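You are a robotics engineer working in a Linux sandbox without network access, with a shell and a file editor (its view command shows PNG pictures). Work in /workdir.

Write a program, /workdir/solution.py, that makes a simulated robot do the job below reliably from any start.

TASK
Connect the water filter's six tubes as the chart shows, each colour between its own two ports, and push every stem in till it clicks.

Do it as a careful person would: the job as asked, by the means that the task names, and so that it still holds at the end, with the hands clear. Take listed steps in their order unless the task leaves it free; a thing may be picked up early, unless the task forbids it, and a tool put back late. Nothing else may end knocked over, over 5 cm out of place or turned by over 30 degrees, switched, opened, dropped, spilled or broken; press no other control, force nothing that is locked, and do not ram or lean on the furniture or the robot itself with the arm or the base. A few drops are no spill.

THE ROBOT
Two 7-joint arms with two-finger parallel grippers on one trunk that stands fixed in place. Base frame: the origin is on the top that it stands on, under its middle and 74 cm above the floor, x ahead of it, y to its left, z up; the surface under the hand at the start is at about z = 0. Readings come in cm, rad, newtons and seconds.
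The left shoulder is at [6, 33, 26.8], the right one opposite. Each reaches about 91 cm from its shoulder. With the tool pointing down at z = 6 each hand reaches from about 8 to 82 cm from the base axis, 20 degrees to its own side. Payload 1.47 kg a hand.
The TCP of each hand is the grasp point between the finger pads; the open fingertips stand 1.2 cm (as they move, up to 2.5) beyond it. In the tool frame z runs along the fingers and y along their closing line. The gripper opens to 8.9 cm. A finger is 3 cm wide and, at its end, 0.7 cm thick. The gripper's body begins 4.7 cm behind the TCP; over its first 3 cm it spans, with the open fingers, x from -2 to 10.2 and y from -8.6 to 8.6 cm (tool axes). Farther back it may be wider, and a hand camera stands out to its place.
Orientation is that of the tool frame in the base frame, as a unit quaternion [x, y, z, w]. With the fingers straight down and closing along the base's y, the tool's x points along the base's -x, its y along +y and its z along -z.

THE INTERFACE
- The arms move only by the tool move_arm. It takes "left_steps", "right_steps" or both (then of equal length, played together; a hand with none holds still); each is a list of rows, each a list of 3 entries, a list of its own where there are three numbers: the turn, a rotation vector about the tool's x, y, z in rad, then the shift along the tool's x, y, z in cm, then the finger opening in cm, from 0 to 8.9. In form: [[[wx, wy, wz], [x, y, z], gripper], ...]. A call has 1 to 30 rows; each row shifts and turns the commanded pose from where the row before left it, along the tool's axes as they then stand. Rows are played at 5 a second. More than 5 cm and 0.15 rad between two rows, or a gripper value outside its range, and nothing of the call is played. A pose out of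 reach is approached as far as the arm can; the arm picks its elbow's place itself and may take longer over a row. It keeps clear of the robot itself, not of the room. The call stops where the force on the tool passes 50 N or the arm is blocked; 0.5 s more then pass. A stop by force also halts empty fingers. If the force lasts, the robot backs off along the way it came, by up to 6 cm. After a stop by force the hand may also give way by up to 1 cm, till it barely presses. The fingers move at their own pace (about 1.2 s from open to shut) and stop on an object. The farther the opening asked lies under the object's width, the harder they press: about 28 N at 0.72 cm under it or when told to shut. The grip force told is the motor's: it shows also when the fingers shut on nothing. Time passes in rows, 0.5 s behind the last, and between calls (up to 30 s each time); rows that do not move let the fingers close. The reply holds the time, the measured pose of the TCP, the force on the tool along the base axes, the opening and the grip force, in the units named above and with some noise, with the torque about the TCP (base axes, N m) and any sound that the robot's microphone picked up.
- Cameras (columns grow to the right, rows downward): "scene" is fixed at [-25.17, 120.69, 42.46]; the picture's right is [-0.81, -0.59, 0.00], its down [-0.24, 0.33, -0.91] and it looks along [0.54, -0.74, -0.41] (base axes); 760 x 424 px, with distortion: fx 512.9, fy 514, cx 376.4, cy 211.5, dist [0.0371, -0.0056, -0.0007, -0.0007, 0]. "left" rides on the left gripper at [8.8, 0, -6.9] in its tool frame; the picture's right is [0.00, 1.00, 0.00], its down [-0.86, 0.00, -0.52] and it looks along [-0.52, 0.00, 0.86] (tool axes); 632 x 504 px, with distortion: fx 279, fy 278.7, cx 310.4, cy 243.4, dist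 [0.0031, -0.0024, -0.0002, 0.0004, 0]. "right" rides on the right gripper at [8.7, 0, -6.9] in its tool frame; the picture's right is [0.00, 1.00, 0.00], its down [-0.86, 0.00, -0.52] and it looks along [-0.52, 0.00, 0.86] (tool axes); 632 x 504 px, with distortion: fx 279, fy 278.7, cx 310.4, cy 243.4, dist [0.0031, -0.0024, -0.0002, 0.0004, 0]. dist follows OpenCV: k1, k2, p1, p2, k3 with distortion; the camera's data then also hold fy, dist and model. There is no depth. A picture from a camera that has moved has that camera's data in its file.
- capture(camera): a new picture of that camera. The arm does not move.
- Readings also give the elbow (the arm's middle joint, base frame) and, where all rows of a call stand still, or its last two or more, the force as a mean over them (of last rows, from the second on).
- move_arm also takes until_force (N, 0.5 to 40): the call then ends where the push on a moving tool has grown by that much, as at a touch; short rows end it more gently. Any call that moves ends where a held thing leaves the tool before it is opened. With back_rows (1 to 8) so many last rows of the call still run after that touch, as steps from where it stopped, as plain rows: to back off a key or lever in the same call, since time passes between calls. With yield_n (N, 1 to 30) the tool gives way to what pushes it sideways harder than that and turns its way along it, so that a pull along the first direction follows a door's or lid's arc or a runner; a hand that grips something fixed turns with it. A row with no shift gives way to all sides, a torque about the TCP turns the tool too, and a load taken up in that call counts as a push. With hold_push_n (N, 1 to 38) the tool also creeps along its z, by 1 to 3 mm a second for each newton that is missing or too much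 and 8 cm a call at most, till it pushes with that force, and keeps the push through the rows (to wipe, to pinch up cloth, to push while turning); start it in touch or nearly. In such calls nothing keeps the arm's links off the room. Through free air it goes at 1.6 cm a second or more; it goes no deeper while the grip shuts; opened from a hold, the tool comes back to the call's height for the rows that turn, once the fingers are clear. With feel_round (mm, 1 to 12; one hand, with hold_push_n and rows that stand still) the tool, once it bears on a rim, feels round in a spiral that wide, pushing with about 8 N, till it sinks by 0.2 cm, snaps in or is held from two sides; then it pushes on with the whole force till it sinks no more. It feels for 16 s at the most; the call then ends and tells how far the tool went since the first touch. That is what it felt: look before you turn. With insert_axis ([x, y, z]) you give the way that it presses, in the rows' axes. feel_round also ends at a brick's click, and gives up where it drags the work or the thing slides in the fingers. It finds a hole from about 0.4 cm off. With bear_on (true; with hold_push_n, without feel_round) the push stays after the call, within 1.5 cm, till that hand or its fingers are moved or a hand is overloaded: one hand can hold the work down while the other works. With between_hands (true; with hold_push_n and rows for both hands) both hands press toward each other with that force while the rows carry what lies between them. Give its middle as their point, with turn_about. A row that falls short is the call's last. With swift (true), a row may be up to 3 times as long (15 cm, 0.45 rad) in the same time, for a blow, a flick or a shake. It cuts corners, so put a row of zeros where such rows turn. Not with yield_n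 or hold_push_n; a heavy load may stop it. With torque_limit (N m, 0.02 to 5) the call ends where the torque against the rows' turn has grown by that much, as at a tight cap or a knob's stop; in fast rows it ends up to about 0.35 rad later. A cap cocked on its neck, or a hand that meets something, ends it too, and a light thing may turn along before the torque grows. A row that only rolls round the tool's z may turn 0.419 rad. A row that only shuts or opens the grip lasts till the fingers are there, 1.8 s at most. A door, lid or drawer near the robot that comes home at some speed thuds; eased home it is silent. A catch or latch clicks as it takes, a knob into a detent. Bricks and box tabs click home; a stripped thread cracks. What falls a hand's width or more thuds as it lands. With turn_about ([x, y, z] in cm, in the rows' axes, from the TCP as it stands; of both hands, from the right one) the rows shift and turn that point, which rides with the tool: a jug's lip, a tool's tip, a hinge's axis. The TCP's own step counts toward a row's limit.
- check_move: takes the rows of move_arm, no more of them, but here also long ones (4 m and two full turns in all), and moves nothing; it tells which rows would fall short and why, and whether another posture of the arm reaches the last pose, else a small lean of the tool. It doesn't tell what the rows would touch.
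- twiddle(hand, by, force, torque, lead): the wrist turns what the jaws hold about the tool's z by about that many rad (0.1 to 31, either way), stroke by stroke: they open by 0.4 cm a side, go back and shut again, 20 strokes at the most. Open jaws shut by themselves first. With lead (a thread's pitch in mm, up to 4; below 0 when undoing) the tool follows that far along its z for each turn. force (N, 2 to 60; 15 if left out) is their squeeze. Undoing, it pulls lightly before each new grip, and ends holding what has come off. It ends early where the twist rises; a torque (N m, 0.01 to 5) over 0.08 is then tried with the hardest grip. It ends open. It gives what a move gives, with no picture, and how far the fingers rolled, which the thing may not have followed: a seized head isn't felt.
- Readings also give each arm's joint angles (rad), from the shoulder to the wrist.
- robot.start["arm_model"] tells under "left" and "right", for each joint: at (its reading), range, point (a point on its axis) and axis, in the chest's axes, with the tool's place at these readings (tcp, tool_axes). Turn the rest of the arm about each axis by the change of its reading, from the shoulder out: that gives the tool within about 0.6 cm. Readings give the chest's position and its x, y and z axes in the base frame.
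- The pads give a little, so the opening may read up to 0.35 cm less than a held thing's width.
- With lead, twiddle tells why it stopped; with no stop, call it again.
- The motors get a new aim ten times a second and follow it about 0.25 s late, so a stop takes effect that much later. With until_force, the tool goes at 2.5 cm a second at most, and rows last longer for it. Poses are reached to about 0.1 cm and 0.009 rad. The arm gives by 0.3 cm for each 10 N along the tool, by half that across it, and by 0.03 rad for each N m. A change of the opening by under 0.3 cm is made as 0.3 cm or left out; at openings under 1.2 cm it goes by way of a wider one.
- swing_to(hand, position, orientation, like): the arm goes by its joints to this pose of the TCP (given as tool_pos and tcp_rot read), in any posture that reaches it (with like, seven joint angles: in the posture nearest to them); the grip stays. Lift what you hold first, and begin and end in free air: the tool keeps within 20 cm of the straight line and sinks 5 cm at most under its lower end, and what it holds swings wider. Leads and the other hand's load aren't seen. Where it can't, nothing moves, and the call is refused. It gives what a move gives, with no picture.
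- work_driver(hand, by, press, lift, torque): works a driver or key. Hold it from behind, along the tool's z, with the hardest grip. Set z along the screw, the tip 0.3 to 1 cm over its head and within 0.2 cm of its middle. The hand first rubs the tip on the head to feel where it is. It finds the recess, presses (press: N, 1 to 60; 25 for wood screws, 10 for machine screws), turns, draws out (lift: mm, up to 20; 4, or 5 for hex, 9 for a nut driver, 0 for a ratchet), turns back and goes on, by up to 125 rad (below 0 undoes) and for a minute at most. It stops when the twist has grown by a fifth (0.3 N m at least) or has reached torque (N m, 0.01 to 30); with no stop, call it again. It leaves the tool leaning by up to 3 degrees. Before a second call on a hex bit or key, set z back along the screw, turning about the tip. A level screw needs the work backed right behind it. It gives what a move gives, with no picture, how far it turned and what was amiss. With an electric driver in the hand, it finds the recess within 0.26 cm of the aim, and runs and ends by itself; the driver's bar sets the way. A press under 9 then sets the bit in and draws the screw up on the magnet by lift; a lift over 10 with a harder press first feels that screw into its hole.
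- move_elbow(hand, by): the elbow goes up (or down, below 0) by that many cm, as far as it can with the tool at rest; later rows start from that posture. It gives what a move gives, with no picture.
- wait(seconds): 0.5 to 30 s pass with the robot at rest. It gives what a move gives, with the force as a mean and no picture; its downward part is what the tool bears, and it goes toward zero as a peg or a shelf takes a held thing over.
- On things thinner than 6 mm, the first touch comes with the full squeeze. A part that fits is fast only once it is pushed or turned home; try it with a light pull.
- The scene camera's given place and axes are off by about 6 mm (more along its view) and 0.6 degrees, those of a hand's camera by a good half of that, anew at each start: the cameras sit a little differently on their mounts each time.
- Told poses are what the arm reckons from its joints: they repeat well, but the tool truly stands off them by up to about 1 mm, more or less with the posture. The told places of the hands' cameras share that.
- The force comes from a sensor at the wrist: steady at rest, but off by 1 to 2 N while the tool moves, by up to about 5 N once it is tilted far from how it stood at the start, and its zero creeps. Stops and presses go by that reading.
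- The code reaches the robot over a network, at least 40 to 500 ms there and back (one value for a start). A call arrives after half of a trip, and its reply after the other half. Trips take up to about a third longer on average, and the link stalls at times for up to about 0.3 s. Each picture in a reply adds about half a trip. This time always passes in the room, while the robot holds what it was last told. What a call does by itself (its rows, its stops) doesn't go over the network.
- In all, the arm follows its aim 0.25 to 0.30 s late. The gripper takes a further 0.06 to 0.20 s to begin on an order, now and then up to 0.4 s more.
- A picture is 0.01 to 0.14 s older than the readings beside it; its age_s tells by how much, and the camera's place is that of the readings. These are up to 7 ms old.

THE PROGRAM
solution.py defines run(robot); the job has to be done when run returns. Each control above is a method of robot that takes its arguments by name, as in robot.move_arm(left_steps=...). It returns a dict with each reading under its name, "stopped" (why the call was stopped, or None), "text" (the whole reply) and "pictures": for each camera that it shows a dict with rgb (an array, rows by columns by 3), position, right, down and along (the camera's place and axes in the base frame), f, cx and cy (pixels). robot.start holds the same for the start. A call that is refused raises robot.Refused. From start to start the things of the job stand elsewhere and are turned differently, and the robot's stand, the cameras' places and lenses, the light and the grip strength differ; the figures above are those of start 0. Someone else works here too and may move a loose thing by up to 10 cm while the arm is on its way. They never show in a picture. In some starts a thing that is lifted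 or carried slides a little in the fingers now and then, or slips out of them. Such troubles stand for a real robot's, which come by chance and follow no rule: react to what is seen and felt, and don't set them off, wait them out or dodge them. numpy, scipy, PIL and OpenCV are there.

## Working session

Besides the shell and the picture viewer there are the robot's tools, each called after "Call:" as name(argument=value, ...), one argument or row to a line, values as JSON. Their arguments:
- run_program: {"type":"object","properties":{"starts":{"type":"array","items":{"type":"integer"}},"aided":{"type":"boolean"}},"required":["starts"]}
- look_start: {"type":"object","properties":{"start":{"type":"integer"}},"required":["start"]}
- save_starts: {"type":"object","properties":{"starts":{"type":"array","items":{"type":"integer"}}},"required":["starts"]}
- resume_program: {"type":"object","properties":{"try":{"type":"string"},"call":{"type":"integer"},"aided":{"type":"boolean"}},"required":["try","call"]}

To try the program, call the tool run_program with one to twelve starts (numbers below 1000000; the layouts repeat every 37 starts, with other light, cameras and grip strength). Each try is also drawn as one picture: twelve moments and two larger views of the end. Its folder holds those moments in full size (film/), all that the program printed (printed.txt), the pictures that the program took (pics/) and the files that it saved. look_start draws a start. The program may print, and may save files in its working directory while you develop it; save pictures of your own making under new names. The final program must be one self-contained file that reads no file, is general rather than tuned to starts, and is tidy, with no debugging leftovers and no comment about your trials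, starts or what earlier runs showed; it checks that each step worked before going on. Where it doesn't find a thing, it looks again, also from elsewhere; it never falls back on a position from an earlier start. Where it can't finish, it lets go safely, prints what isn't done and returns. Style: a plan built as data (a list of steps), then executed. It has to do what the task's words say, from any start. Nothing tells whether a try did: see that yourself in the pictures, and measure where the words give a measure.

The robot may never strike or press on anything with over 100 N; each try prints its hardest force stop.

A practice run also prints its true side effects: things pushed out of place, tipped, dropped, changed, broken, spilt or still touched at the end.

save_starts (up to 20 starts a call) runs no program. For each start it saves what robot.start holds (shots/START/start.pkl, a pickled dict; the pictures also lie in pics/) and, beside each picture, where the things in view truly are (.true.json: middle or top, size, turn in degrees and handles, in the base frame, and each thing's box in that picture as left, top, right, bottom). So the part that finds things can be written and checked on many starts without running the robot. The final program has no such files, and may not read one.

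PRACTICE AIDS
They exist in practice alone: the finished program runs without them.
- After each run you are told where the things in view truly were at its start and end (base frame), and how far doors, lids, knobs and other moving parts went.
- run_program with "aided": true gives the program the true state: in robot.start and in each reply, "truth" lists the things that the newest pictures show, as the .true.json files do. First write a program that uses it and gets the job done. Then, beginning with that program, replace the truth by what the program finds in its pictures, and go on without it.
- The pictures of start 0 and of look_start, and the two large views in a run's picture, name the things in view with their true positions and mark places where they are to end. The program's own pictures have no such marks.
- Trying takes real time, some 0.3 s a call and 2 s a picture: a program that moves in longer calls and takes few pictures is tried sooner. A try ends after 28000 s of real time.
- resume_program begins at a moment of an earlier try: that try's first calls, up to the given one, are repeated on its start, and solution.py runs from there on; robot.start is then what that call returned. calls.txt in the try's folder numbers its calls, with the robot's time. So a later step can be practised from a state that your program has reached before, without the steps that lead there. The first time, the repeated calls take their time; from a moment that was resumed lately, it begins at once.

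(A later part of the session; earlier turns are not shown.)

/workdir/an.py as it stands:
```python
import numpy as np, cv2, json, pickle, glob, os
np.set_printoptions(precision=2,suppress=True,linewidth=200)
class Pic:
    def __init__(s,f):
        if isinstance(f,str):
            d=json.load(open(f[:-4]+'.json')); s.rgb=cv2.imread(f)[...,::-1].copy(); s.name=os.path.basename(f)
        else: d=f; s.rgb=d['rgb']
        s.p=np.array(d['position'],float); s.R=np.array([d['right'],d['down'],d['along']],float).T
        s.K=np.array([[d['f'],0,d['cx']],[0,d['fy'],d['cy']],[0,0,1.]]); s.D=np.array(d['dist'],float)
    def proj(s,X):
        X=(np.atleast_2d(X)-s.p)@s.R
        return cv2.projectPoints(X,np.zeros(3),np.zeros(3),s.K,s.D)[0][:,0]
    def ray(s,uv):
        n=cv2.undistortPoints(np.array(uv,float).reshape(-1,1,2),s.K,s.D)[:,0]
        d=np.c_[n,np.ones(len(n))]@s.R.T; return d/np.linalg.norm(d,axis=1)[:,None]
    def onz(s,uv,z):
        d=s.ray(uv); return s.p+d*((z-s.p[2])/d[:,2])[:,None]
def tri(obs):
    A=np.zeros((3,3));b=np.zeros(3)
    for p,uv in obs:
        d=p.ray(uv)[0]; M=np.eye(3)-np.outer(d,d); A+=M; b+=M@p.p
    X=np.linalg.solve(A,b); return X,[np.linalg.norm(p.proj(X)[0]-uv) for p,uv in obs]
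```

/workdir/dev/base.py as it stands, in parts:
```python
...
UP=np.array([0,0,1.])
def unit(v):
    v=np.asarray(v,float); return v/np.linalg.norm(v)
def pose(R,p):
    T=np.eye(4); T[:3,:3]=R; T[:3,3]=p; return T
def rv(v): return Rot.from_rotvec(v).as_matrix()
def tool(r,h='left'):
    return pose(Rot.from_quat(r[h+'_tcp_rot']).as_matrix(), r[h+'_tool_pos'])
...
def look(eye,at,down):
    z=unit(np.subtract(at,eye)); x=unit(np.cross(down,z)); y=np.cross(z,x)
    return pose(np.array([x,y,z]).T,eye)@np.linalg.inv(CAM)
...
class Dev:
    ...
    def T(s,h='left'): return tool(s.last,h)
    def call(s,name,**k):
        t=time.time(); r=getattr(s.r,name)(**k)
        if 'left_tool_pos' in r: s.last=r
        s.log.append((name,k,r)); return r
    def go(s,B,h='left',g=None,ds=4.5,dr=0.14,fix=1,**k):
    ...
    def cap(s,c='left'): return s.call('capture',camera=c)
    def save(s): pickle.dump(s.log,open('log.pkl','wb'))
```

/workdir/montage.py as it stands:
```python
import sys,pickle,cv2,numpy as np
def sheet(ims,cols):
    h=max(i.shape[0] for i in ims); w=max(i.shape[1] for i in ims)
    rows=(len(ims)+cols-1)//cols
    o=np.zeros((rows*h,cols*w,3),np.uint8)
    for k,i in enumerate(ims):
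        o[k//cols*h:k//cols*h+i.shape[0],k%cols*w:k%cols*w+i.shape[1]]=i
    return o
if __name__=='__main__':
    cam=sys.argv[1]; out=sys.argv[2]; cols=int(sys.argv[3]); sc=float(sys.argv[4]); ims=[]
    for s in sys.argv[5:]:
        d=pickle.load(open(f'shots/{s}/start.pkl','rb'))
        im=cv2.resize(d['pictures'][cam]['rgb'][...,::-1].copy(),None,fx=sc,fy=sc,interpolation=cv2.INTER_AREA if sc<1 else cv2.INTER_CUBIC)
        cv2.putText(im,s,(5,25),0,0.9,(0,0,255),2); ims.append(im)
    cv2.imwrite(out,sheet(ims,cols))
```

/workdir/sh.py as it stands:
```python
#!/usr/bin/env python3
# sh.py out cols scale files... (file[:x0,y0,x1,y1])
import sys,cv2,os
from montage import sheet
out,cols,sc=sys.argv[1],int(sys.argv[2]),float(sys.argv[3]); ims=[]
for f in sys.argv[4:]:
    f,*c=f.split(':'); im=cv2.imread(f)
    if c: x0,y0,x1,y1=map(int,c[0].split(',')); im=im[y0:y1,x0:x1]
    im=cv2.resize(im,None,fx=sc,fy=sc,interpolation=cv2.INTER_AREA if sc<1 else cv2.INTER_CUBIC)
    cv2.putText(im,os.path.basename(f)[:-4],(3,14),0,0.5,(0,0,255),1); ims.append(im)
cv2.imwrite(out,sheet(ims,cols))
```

View /workdir/v/a.png

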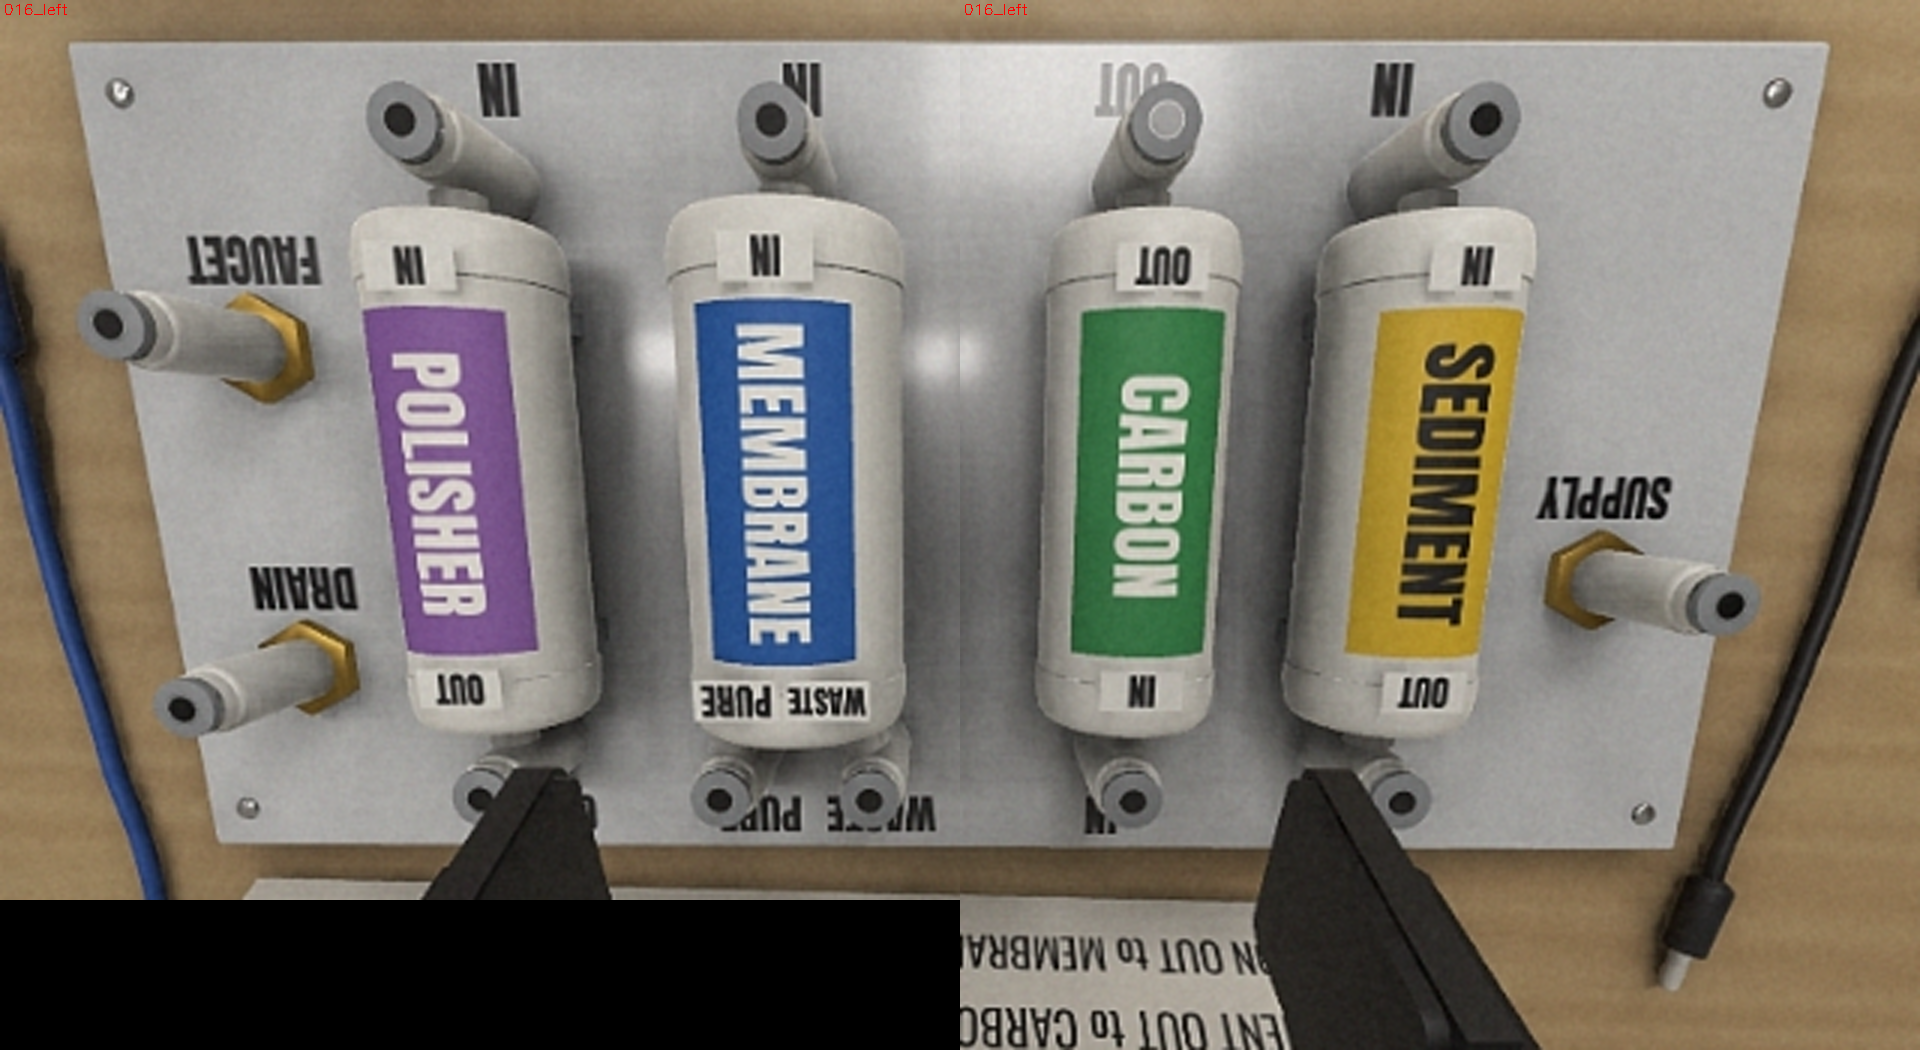

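```bash
cd /workdir; cat >> dev/base.py <<'E'
class Arm:
    def __init__(s,start,h='left'):
        m=start['arm_model'][h]; s.at=np.array(m['at']); s.lo,s.hi=np.array(m['range']).T
        C=np.array(start['chest axes']).T; c=np.array(start['chest position'])
        s.pt=np.array(m['point'])@C.T+c; s.ax=np.array([unit(a) for a in m['axis']])@C.T
        s.T0=pose(Rot.from_matrix(C@np.array(m['tool_axes']).T).as_matrix(),C@np.array(m['tcp'])+c)
    def fk(s,q):
        R=np.eye(3); t=np.zeros(3); P=[];A=[]
        for i in range(7):
            P.append(R@s.pt[i]+t); A.append(R@s.ax[i])
            Q=cv2.Rodrigues(s.ax[i]*(q[i]-s.at[i]))[0]
            t=t+R@(s.pt[i]-Q@s.pt[i]); R=R@Q
        return pose(R,t)@s.T0,np.array(P),np.array(A)
    def ik(s,T,q,n=60):
        q=np.array(q,float)
        for k in range(n):
            F,P,A=s.fk(q)
            e=np.r_[(T[:3,3]-F[:3,3])/30,cv2.Rodrigues(T[:3,:3]@F[:3,:3].T)[0].ravel()]
            if np.linalg.norm(e)<1e-3: return q
            J=np.r_[np.cross(A,F[:3,3]-P).T/30,A.T]
            dq=J.T@np.linalg.solve(J@J.T+0.002*np.eye(6),e)
            q=np.clip(q+dq*min(1,0.5/np.abs(dq).max()),s.lo+0.05,s.hi-0.05)
        return None
def grasp_pose(c,d,n,phi,tip=2.4,depth=0.6):
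    """c: point on plug axis, d: toward stem, n: side from which the hand comes"""
    z=np.sin(phi)*d-np.cos(phi)*n; x=np.cos(phi)*d+np.sin(phi)*n
    A=c-depth*n
    return pose(np.array([x,np.cross(z,x),z]).T,A+1.5*x-tip*z)
def shift(T,v): return pose(T[:3,:3],T[:3,3]+v)
def plugs(r,col=''):
    return [(t['name'][:-10],t['centre'],t['yaw'],t['tilt']) for t in r['truth'] if 'plug' in t['name'] and col in t['name']]
def brief(r):
    skip=('right','chest','left_elbow','left joints','left_tcp_rot','left_joint')
    print('   ',' | '.join(l for l in r['text'].split('\n') if not l.startswith(skip)))
E
cat > dev/e2.py <<'E'
def run(robot):
    d=Dev(robot)
    try:
        arm=Arm(robot.start)
        d.go(pose(d.T('right')[:3,:3],[30,8,35]),'right')
        d.go(look([26,17,24],[28,55,8],[0,0,-1]),'right')
        c=np.array([19.8,84.1,0.7]); ax=-np.array([np.cos(np.radians(3)),np.sin(np.radians(3)),0])
        G=grasp_pose(c-1.0*ax,ax,UP,np.radians(45))
        d.go(shift(G,[0,0,8]),g=3.0); d.cap(); d.cap('scene')
        d.go(shift(G,[0,0,2]),g=2.4); d.cap()
        brief(d.go(G,until_force=5,fix=0)); d.cap(); d.cap('scene')
        brief(d.go(G,g=0,fix=0)); brief(d.call('wait',seconds=0.5)); d.cap()
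        brief(d.go(shift(G,[0,0,15]))); d.cap(); r=d.cap('scene'); print(plugs(r,'green'))
        port=np.array([22.08,52.94,6.05])
        I=grasp_pose(port+[0,0,3.2],-UP,np.array([-1.,0,0]),np.radians(45))
        d.go(shift(I,[0,20,12]));  r=d.cap('scene'); print(plugs(r,'green'))
        d.go(shift(I,[0,0,12]));
        d.go(shift(I,[0,0,1])); d.cap(); d.cap('right'); r=d.cap('scene'); print(plugs(r,'green'))
    finally:
        d.save()
E
cat dev/base.py dev/e2.py > solution.py
```

```text
(no output)
```

Call:
run_program(
  starts=[0],
  aided=true,
)

```text
start 0: the program ran to its end; ended at 27 s after 24 calls; force stops 0; side effects: ro green a is still touched; picture: runs/004_start0/film.png
truly, at the start (base frame, cm): red tube middle [19.7, 83.1, 0.4]; red stem plug middle [7.2, 85.2, 0.7], turned 80.0 degrees; red stem plug middle [32.3, 81.0, 0.7], turned 80.0 degrees; yellow tube middle [31.5, 7.1, 0.5]; yellow stem plug middle [20.8, 7.0, 0.7], turned 90.0 degrees; yellow stem plug middle [42.2, 7.1, 0.7], turned 90.0 degrees; green tube middle [30.4, 84.6, 0.5]; green stem plug middle [19.8, 84.1, 0.7], turned 93.0 degrees; green stem plug middle [41.1, 85.2, 0.7], turned 93.0 degrees; blue tube middle [39.8, 19.1, 0.4]; blue stem plug middle [25.1, 18.5, 0.7], turned 92.0 degrees; blue stem plug middle [54.4, 19.6, 0.7], turned 92.0 degrees; black tube middle [32.7, 77.4, 0.4]; black stem plug middle [18.3, 80.4, 0.7], turned 79.0 degrees; black stem plug middle [47.1, 74.5, 0.7], turned 79.0 degrees; white tube middle [22.5, 15.8, 0.4]
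truly, at the end (base frame, cm): red tube middle [19.8, 83.1, 0.5]; red stem plug middle [7.2, 84.3, 0.7], turned 86.0 degrees; red stem plug middle [32.4, 81.3, 0.7], turned 80.0 degrees; yellow tube middle [31.5, 7.1, 0.5]; yellow stem plug middle [20.8, 7.0, 0.7], turned 90.0 degrees; green tube middle [22.5, 52.4, 19.9]; green stem plug middle [22.4, 53.1, 9.3], turned 82.0 degrees; green stem plug middle [21.9, 51.5, 30.6], turned 82.0 degrees; blue tube middle [39.8, 19.1, 0.4]; blue stem plug middle [25.1, 18.5, 0.7], turned 92.0 degrees; black tube middle [32.7, 77.4, 0.4]; black stem plug middle [18.3, 80.4, 0.7], turned 79.0 degrees; black stem plug middle [47.1, 74.5, 0.7], turned 79.0 degrees; white tube middle [22.5, 15.8, 0.4]; white riser middle [27.2, 0.5, 3.1], turned -90.0 degrees; tube chart middle [55.4, 44.5, 13.3], turned -91.0 degrees
go right [30.  8. 35.] err 0.08 0.002 [0.712, -0.01, 0.33, 1.702, 0.002, 1.45, -2.101] F [-0.1, 0.7, 0.3] w 8.87
go right [26.4 25.1 16.3] err 0.12 0.004 [0.881, 0.511, 0.178, 2.295, 2.642, 1.374, -3.056] F [0.7, -1.1, -1.9] w 8.87
go left [21.4 84.2 10.9] err 0.07 0.002 [-1.122, 0.7, 0.148, 1.492, -0.698, 1.529, 2.454] F [-0.1, 0.3, -0.1] w 2.99
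go left [21.4 84.2  4.9] err 0.07 0.005 [-1.107, 0.801, 0.117, 1.499, -0.709, 1.435, 2.505] F [0.2, 0.3, -0.3] w 2.4
STOP stopped in row 1 (left hand): the force on the tool changed by as much as was asked; the commanded pose now lies on the row's line, as far along as the tool got
    clock: 11.9 | left_tool_pos: [21.4, 84.28, 3.41] | left_wrist_force: [0.0, -0.4, 1.1] | left_moment: [-0.08, 0.04, 0.04] | left_width: 2.4 | left_grip_force: 0.2 | stopped in row 1 (left hand): the force on the tool changed by as much as was asked; the commanded pose now lies on the row's line, as far along as the tool got
go left [21.4 84.2  2.9] err 0.50 0.008 [-1.098, 0.834, 0.106, 1.485, -0.703, 1.421, 2.512] F [-1.1, -6.2, 12.6] w 1.39
    clock: 13.7 | left_tool_pos: [21.54, 84.11, 3.34] | left_wrist_force: [-1.1, -6.2, 12.6] | left_moment: [-0.3, 0.14, 0.05] | left_width: 1.39 | left_grip_force: 28.5
    clock: 14.9 | left_tool_pos: [21.54, 84.12, 3.35] | left_wrist_force: [-1.1, -6.2, 12.6] | left_mean force: [-1.1, -6.22, 12.59] | left_moment: [-0.29, 0.13, 0.05] | left_width: 1.39 | left_grip_force: 28.1
go left [21.4 84.2 17.9] err 0.71 0.009 [-1.096, 0.602, 0.12, 1.468, -0.668, 1.611, 2.379] F [0.1, 0.2, -0.4] w 1.39
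go left [21.4 84.2 17.9] err 0.03 0.004 [-1.087, 0.611, 0.115, 1.436, -0.668, 1.639, 2.365] F [-0.1, 0.5, -0.2] w 1.39
    clock: 18.2 | left_tool_pos: [21.41, 84.2, 17.84] | left_wrist_force: [-0.1, 0.5, -0.2] | left_moment: [-0.05, 0.01, 0.05] | left_width: 1.39 | left_grip_force: 27.8
[('green', [19.7, 84.2, 15.3], 91.0, 90), ('green', [38.0, 84.3, 5.5], 95.0, 45)]
go left [19.9 72.9 21.9] err 0.05 0.010 [-1.51, -0.127, -0.089, 2.351, 0.883, 1.143, 1.056] F [-0.4, 0.0, -0.3] w 1.39
[('green', [22.3, 73.1, 20.2], 81.0, 3), ('green', [14.1, 70.0, 38.8], 86.0, 138)]
go left [19.9 52.9 21.9] err 0.13 0.007 [-1.651, -0.998, -0.033, 2.957, 0.77, 1.36, 1.239] F [-0.5, 0.2, -0.1] w 1.39
go left [19.9 52.9 10.9] err 0.10 0.006 [-1.854, -0.681, 0.302, 3.089, 1.133, 1.148, 0.78] F [-0.6, 0.1, -0.2] w 1.39
[('green', [22.4, 53.1, 9.2], 82.0, 3), ('green', [21.9, 51.6, 30.6], 82.0, 174)]
```

```bash
cd /workdir; ls runs/004_start0/pics/*.png | xargs -n1 basename | tr '\n' ' '; P=runs/004_start0/pics; python3 sh.py v/a.png 3 0.85 $(ls $P/*.png | grep -v 000_)
```

```text
000_left.png 000_right.png 000_scene.png 005_left.png 006_scene.png 008_left.png 010_left.png 011_scene.png 014_left.png 018_left.png 019_scene.png 021_scene.png 024_left.png 025_right.png 026_scene.png 
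```

View /workdir/v/a.png

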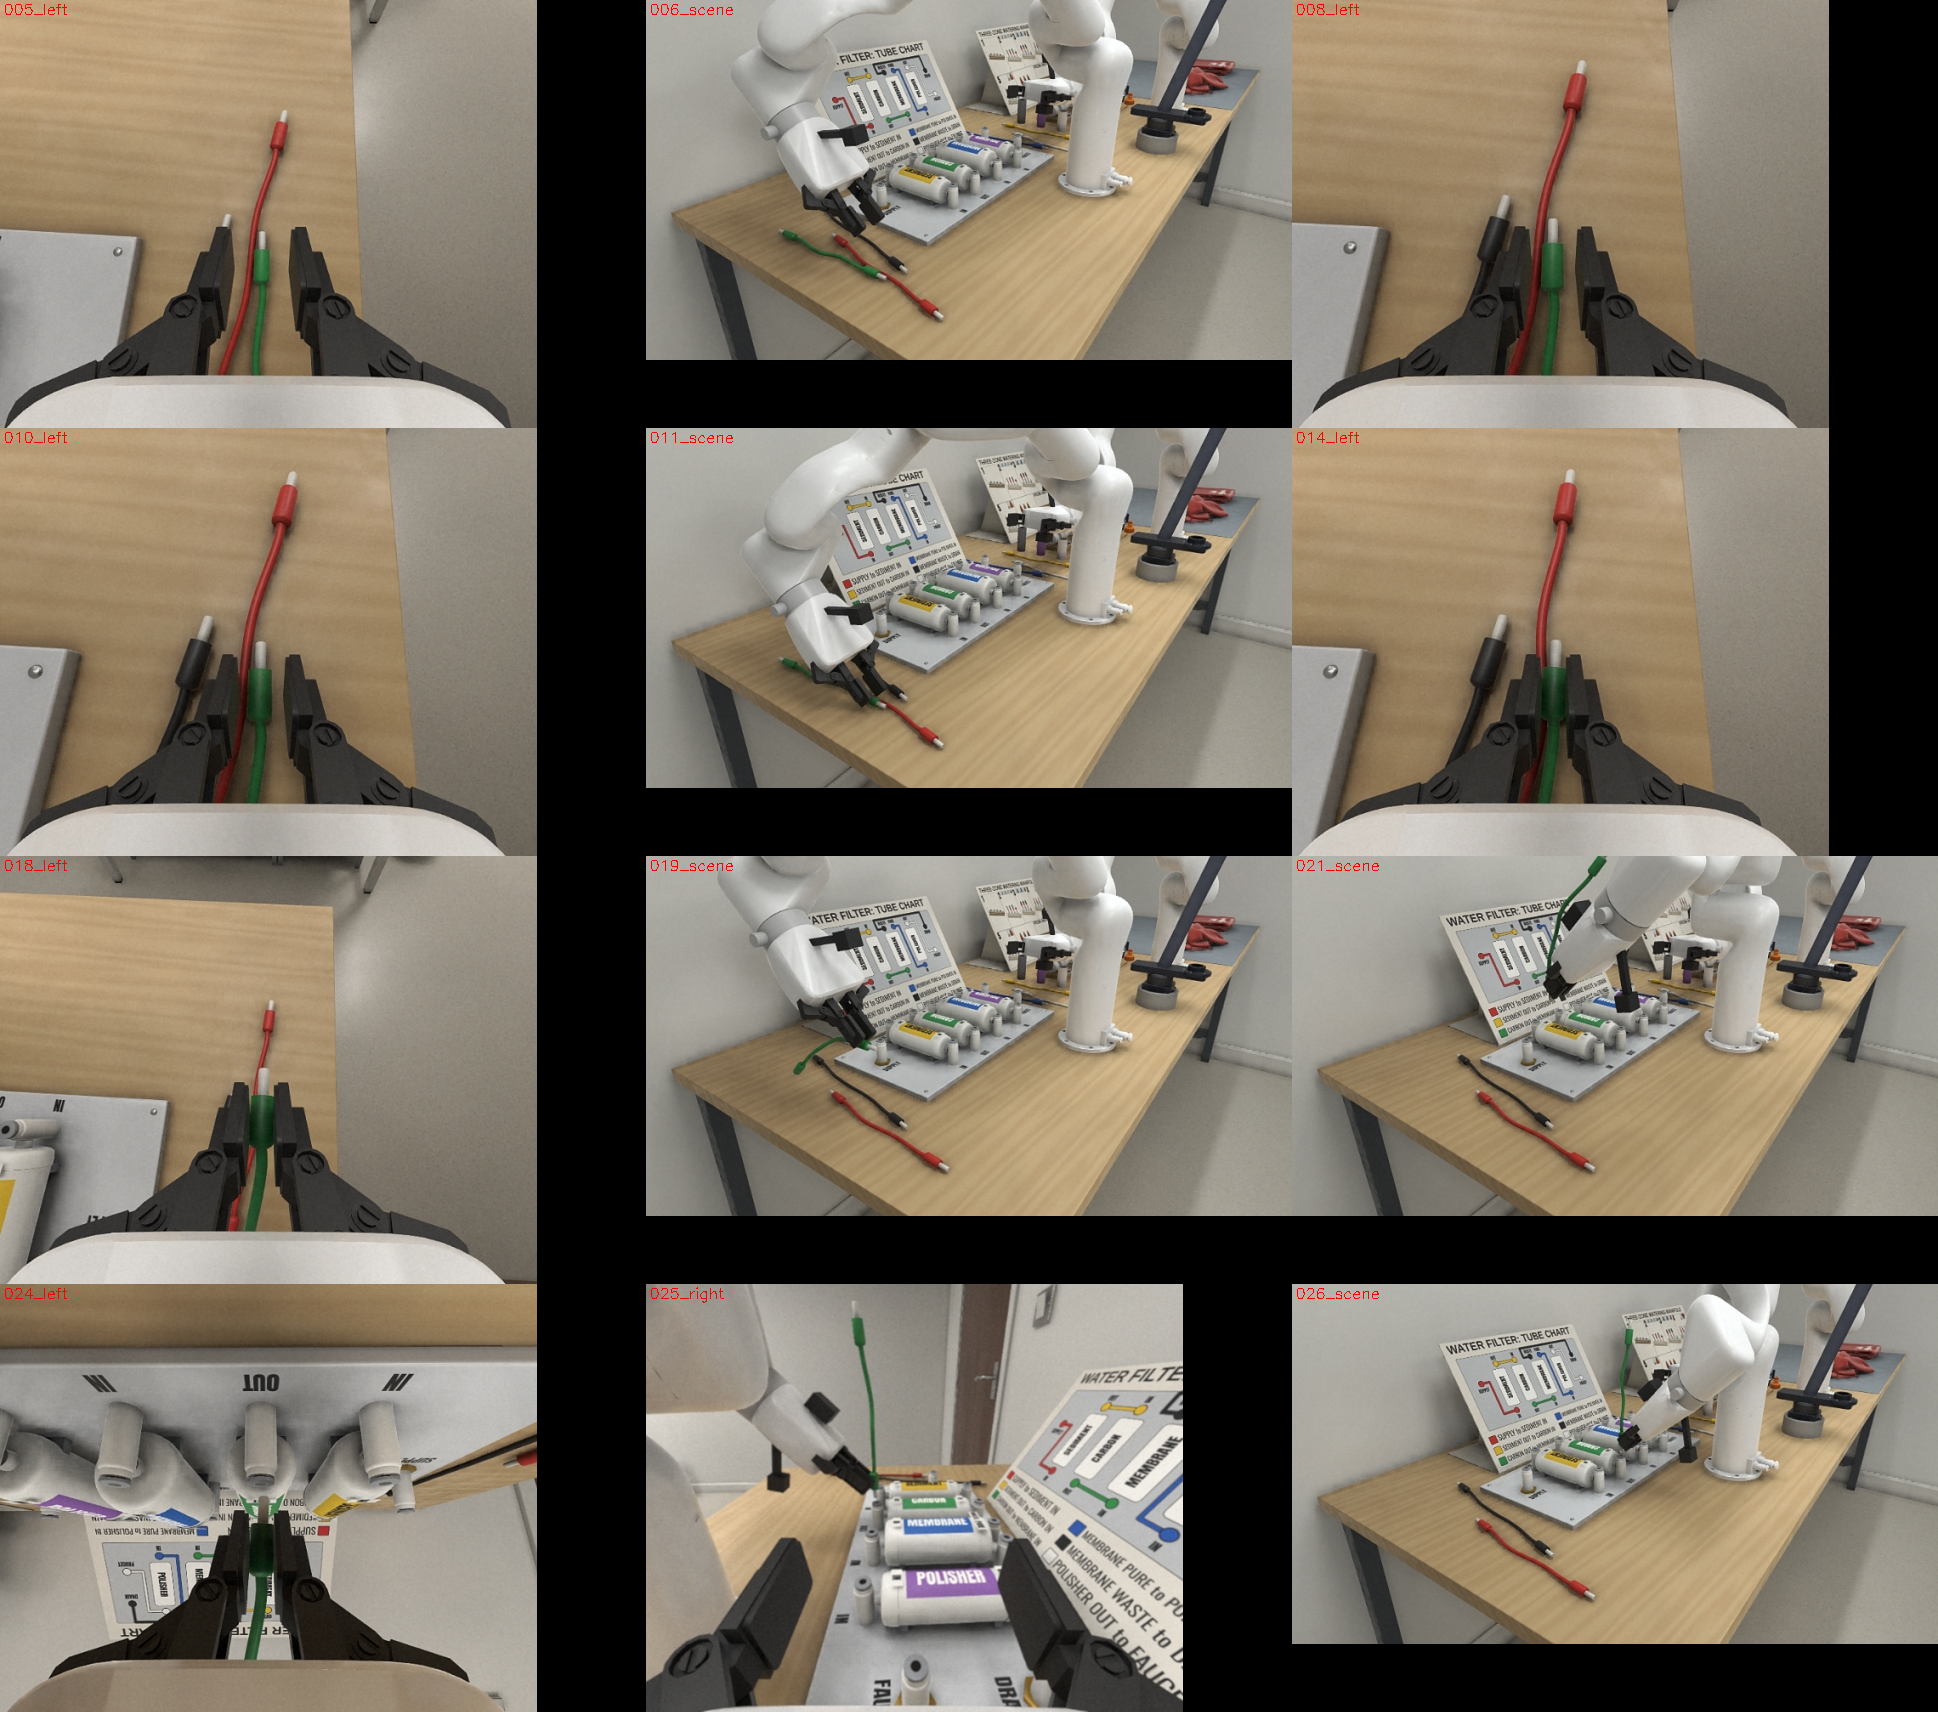

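```bash
cd /workdir; tail -5 runs/004_start0/calls.txt; cat > dev/e3.py <<'E'
def run(robot):
    d=Dev(robot); d.g['left']=0
    try:
        T=d.T(); ax=T[:3,:3].T@-UP
        d.go(shift(T,[0,0,-0.5]),fix=0)
        r=d.call('move_arm',left_steps=[[[0,0,0],[0,0,0],0]]*5,hold_push_n=25,feel_round=4,insert_axis=ax.tolist()); brief(r)
        d.cap(); r=d.cap('right'); print(plugs(r,'green'))
        T=d.T()
        for k in range(3):
            r=d.call('move_arm',left_steps=[[[0,0,0],(ax*0.1).tolist(),0]]*3,until_force=20); brief(r);print(plugs(r,'green'))
        d.cap(); r=d.cap('right')
        r=d.call('move_arm',left_steps=[[[0,0,0],[0,0,0],2.6]]*1); brief(r)
        T=d.T(); d.go(shift(T,-6*T[:3,2]),g=2.6)
        d.cap(); r=d.cap('right'); print(plugs(r,'green'))
        for k in range(3):
            r=d.call('wait',seconds=0.5); print(plugs(r,'green'))
    finally:
        d.save()
E
cat dev/base.py dev/e3.py > solution.py
```

```text
20 24.4 s move_arm
21 26.1 s move_arm
22 26.2 s capture
23 26.4 s capture
24 26.6 s capture
```

Call:
resume_program(
  try="004_start0",
  call=21,
  aided=true,
)

```text
start 0: the program ran to its end; ended at 56 s after 17 calls; force stops 0; side effects: none; picture: runs/005_start0/film.png
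truly, at the start (base frame, cm): red tube middle [19.7, 83.1, 0.4]; red stem plug middle [7.2, 85.2, 0.7], turned 80.0 degrees; red stem plug middle [32.3, 81.0, 0.7], turned 80.0 degrees; yellow tube middle [31.5, 7.1, 0.5]; yellow stem plug middle [20.8, 7.0, 0.7], turned 90.0 degrees; yellow stem plug middle [42.2, 7.1, 0.7], turned 90.0 degrees; green tube middle [30.4, 84.6, 0.5]; green stem plug middle [19.8, 84.1, 0.7], turned 93.0 degrees; green stem plug middle [41.1, 85.2, 0.7], turned 93.0 degrees; blue tube middle [39.8, 19.1, 0.4]; blue stem plug middle [25.1, 18.5, 0.7], turned 92.0 degrees; blue stem plug middle [54.4, 19.6, 0.7], turned 92.0 degrees; black tube middle [32.7, 77.4, 0.4]; black stem plug middle [18.3, 80.4, 0.7], turned 79.0 degrees; black stem plug middle [47.1, 74.5, 0.7], turned 79.0 degrees; white tube middle [22.5, 15.8, 0.4]
truly, at the end (base frame, cm): red tube middle [19.8, 83.1, 0.5]; red stem plug middle [7.2, 84.3, 0.7], turned 86.0 degrees; red stem plug middle [32.4, 81.3, 0.7], turned 80.0 degrees; yellow tube middle [31.5, 7.1, 0.5]; yellow stem plug middle [42.2, 7.1, 0.7], turned 90.0 degrees; green tube middle [25.1, 66.8, 1.9]; green stem plug middle [23.1, 56.3, 1.9], turned -11.0 degrees; green stem plug middle [27.1, 77.3, 1.0], turned -12.0 degrees; blue tube middle [39.8, 19.1, 0.4]; blue stem plug middle [25.1, 18.5, 0.7], turned 92.0 degrees; black tube middle [32.7, 77.5, 0.4]; black stem plug middle [18.3, 80.4, 0.7], turned 79.0 degrees; black stem plug middle [47.1, 74.5, 0.7], turned 78.0 degrees; white tube middle [22.5, 15.8, 0.4]; white stem plug middle [35.0, 13.5, 0.7], turned 80.0 degrees; grey riser middle [41.2, 0.5, 3.8], turned -90.0 degrees
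go left [20.  53.  10.5] err 0.13 0.002 [-1.885, -0.651, 0.337, 3.086, 1.159, 1.145, 0.747] F [-0.5, 0.0, 0.0] w 1.39
    clock: 43.0 | left_tool_pos: [20.05, 53.12, 9.89] | left_wrist_force: [-0.7, -0.5, 0.9] | left_mean force: [-1.27, -0.04, 6.61] | left_moment: [-0.02, -0.03, -0.01] | left_width: 1.36 | left_grip_force: 28.0 | left hand out of reach, approached as far as the arm can: row 5 (row 5: the arm would meet the robot's body; short by 0.0 cm and 0.0 rad) | the left tool went since the first touch: [0.13, 0.09, -0.15] | stops so far: 1 | stopped in row 5 (left hand): the arm was blocked (arm near the robot's body); the commanded pose is now the measured one
[('green', [22.5, 53.2, 8.4], 76.0, 2), ('green', [24.5, 52.9, 29.7], 77.0, 172)]
    clock: 44.7 | left_tool_pos: [20.03, 53.16, 9.87] | left_wrist_force: [-1.3, -3.4, 9.6] | left_moment: [-0.11, -0.26, -0.09] | left_width: 1.36 | left_grip_force: 27.5 | stops so far: 1
[('green', [22.5, 53.2, 8.4], 76.0, 2), ('green', [23.8, 52.5, 29.8], 77.0, 174)]
    clock: 46.0 | left_tool_pos: [20.02, 53.22, 9.84] | left_wrist_force: [-2.3, -4.5, 17.6] | left_moment: [-0.16, -0.41, -0.13] | left_width: 1.36 | left_grip_force: 27.6 | stops so far: 1
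[('green', [22.5, 53.3, 8.4], 76.0, 1), ('green', [23.2, 52.8, 29.8], 76.0, 176)]
    clock: 47.2 | left_tool_pos: [20.02, 53.3, 9.8] | left_wrist_force: [-0.3, -5.0, 23.1] | left_moment: [-0.18, -0.6, -0.15] | left_width: 1.36 | left_grip_force: 27.9 | stops so far: 1
[('green', [22.5, 53.3, 8.4], 76.0, 1), ('green', [22.9, 53.8, 29.8], 76.0, 178)]
    clock: 49.7 | left_tool_pos: [20.02, 53.27, 9.79] | left_wrist_force: [-0.3, 0.0, 0.2] | left_mean force: [-0.41, -0.02, 0.27] | left_moment: [-0.01, 0.0, 0.0] | left_width: 2.57 | left_grip_force: 0.1 | stops so far: 1
go left [15.7 53.2 13.9] err 0.80 0.026 [-2.04, -0.712, 0.199, 3.035, 0.911, 1.302, 0.742] F [-0.5, 0.1, 0.1] w 2.57
go left [15.7 53.2 13.9] err 0.05 0.003 [-2.051, -0.709, 0.171, 3.019, 0.895, 1.333, 0.738] F [-0.5, 0.0, 0.0] w 2.57
[('green', [23.1, 56.3, 1.9], -11.0, 91), ('green', [27.1, 77.3, 1.0], -12.0, 85)]
[('green', [23.1, 56.3, 1.9], -11.0, 91), ('green', [27.1, 77.3, 1.0], -12.0, 85)]
[('green', [23.1, 56.3, 1.9], -11.0, 91), ('green', [27.1, 77.3, 1.0], -12.0, 85)]
[('green', [23.1, 56.3, 1.9], -11.0, 91), ('green', [27.1, 77.3, 1.0], -12.0, 85)]
```

```bash
cd /workdir; cat > dev/e4.py <<'E'
def run(robot):
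    d=Dev(robot)
    try:
        d.go(pose(d.T('right')[:3,:3],[30,-8,38]),'right')
        def dn(a): return [np.cos(np.radians(a)),np.sin(np.radians(a)),0]
        for eye,at,a in [([24,48,44],[31,48,6],0),([24,58,28],[32,55,6],0),([24,38,28],[32,41,6],0),([32,34,28],[31,44,6],70),([32,50,28],[31,58,6],90),([32,62,28],[31,52,6],-70),([32,46,28],[31,38,6],-90),([38,48,32],[28,48,6],-150)]:
            T=look(eye,at,dn(a))
            r=d.go(T)
            d.cap()
        D=np.diag([-1.,1,-1])
        d.go(look([30,12,42],[30,50,42],[0,0,-1]),'right')
        for a,g in [(-90,8.9),(-90,2.6),(0,2.6),(0,0),(90,1.4)]:
            d.go(pose(rv(UP*np.radians(a))@D,[30,50,30]),g=g); d.call('wait',seconds=1); d.cap('right')
    finally:
        d.save()
E
cat dev/base.py dev/e4.py > solution.py
```

```text
(no output)
```

Call:
run_program(
  starts=[0],
)

```text
start 0: the program ran to its end; ended at 52 s after 34 calls; force stops 0; side effects: none; picture: runs/006_start0/film.png
truly, at the start (base frame, cm): red tube middle [19.7, 83.1, 0.4]; red stem plug middle [7.2, 85.2, 0.7], turned 80.0 degrees; red stem plug middle [32.3, 81.0, 0.7], turned 80.0 degrees; yellow tube middle [31.5, 7.1, 0.5]; yellow stem plug middle [20.8, 7.0, 0.7], turned 90.0 degrees; yellow stem plug middle [42.2, 7.1, 0.7], turned 90.0 degrees; green tube middle [30.4, 84.6, 0.5]; green stem plug middle [19.8, 84.1, 0.7], turned 93.0 degrees; green stem plug middle [41.1, 85.2, 0.7], turned 93.0 degrees; blue tube middle [39.8, 19.1, 0.4]; blue stem plug middle [25.1, 18.5, 0.7], turned 92.0 degrees; blue stem plug middle [54.4, 19.6, 0.7], turned 92.0 degrees; black tube middle [32.7, 77.4, 0.4]; black stem plug middle [18.3, 80.4, 0.7], turned 79.0 degrees; black stem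 plug middle [47.1, 74.5, 0.7], turned 79.0 degrees; white tube middle [22.5, 15.8, 0.4]
truly, at the end (base frame, cm): red tube middle [19.7, 83.1, 0.4]; red stem plug middle [7.2, 85.2, 0.7], turned 80.0 degrees; red stem plug middle [32.3, 81.0, 0.7], turned 80.0 degrees; yellow tube middle [31.5, 7.1, 0.5]; yellow stem plug middle [20.8, 7.0, 0.7], turned 90.0 degrees; yellow stem plug middle [42.2, 7.1, 0.7], turned 90.0 degrees; green tube middle [30.4, 84.6, 0.5]; green stem plug middle [19.8, 84.1, 0.7], turned 93.0 degrees; green stem plug middle [41.1, 85.2, 0.7], turned 93.0 degrees; blue tube middle [39.8, 19.1, 0.4]; blue stem plug middle [25.1, 18.5, 0.7], turned 92.0 degrees; black tube middle [32.7, 77.4, 0.4]; black stem plug middle [18.3, 80.4, 0.7], turned 79.0 degrees; black stem plug middle [47.1, 74.5, 0.7], turned 79.0 degrees; white tube middle [22.5, 15.8, 0.4]; white stem plug middle [10.0, 18.1, 0.7], turned 80.0 degrees
go right [30. -8. 38.] err 0.06 0.000 [0.572, -0.433, 0.175, 2.018, 0.072, 1.553, -2.414] F [-0.1, 0.2, -0.2] w 8.87
go left [29.8 48.  34.4] err 0.04 0.003 [-1.271, -0.522, 0.635, 2.072, 0.059, 1.775, 2.403] F [0.0, 0.1, 0.1] w 8.87
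go left [31.3 56.9 19.6] err 0.03 0.009 [-1.332, -0.208, 0.564, 2.292, 0.07, 1.271, 2.306] F [0.2, 0.2, -0.3] w 8.87
go left [31.3 39.1 19.6] err 0.15 0.009 [-1.004, -0.812, 0.782, 2.62, 0.344, 1.309, 2.601] F [0.0, 0.0, 0.1] w 8.87
go left [33.1 41.7 20. ] err 0.06 0.004 [-1.939, -1.445, 1.063, 2.365, 0.888, 1.97, 3.056] F [0.1, 0.0, 0.0] w 8.87
go left [31.6 57.3 19.5] err 0.13 0.006 [-2.534, -1.347, 1.136, 2.234, 1.049, 1.941, 2.981] F [0.1, 0.2, 0.0] w 8.87
go left [33.1 54.3 20. ] err 0.06 0.005 [-1.986, -0.941, 1.18, 2.347, 0.614, 1.381, 0.707] F [0.0, -0.1, 0.1] w 8.87
go left [31.6 38.7 19.5] err 0.18 0.006 [-1.274, -1.312, 0.955, 2.674, 0.749, 1.473, 0.677] F [-0.1, -0.2, 0.2] w 8.87
go left [31.1 45.9 23.5] err 0.10 0.006 [-1.129, -1.122, 0.665, 2.758, 0.503, 1.152, -0.367] F [-0.2, -0.1, 0.2] w 8.87
go right [30.  22.5 38. ] err 0.13 0.005 [0.81, 0.195, 0.152, 2.313, 2.604, 1.557, -2.813] F [0.6, -1.0, -2.2] w 8.87
go left [30. 50. 30.] err 0.03 0.004 [-1.628, -0.902, 0.672, 2.361, 0.506, 1.562, 0.396] F [0.0, 0.0, 0.2] w 8.87
go left [30. 50. 30.] err 0.06 0.003 [-1.625, -0.899, 0.67, 2.361, 0.508, 1.562, 0.394] F [-0.1, 0.0, 0.1] w 2.6
go left [30. 50. 30.] err 0.03 0.006 [-1.936, -1.126, 0.768, 2.33, 0.691, 1.745, 1.747] F [-0.1, 0.0, 0.2] w 2.6
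go left [30. 50. 30.] err 0.01 0.003 [-1.936, -1.126, 0.768, 2.33, 0.691, 1.745, 1.745] F [0.0, 0.0, 0.2] w 0.0
go left [30. 50. 30.] err 0.04 0.238 [-1.957, -1.14, 0.771, 2.327, 0.7, 1.759, 3.063] F [0.0, 0.1, 0.1] w 1.39
go left [30. 50. 30.] err 0.03 0.238 [-1.955, -1.138, 0.771, 2.327, 0.7, 1.759, 3.061] F [0.1, 0.0, 0.1] w 1.39
```

```bash
cd /workdir; cat > t2.py <<'E'
from an import *
from montage import sheet
exec(open('dev/base.py').read())
L=pickle.load(open('runs/006_start0/log.pkl','rb'))
ims=[]
for name,k,r in L:
    if name!='capture': last=r; continue
    if k['camera']!='right': continue
    p=Pic(r['pictures']['right']); T=tool(last)
    # rectify on the plane y=50 : horizontal = base x, vertical = tool z
    S=16; xs=np.arange(-15,15,1/S); zs=np.arange(-36,4,1/S)
    X,Z=np.meshgrid(xs,zs); W=T[:3,3]+np.c_[X.ravel(),0*X.ravel(),-Z.ravel()]
    uv=p.proj(W).reshape(*X.shape,2).astype(np.float32)
    im=cv2.remap(p.rgb[...,::-1],uv[...,0],uv[...,1],cv2.INTER_CUBIC)
    im=(255*(im/255.)**0.7).astype(np.uint8)
    for x in range(-10,15,5): cv2.line(im,((x+15)*S,0),((x+15)*S,999),(255,0,0),1)
    for z in range(-35,4,5): cv2.line(im,(0,(z+36)*S),(999,(z+36)*S),(255,0,0),1); cv2.putText(im,str(z),(0,(z+36)*S),0,.5,(0,0,255))
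    ims.append(im)
cv2.imwrite('v/a.png',sheet(ims[:4],4))
E
python3 t2.py
```

```text
(no output)
```

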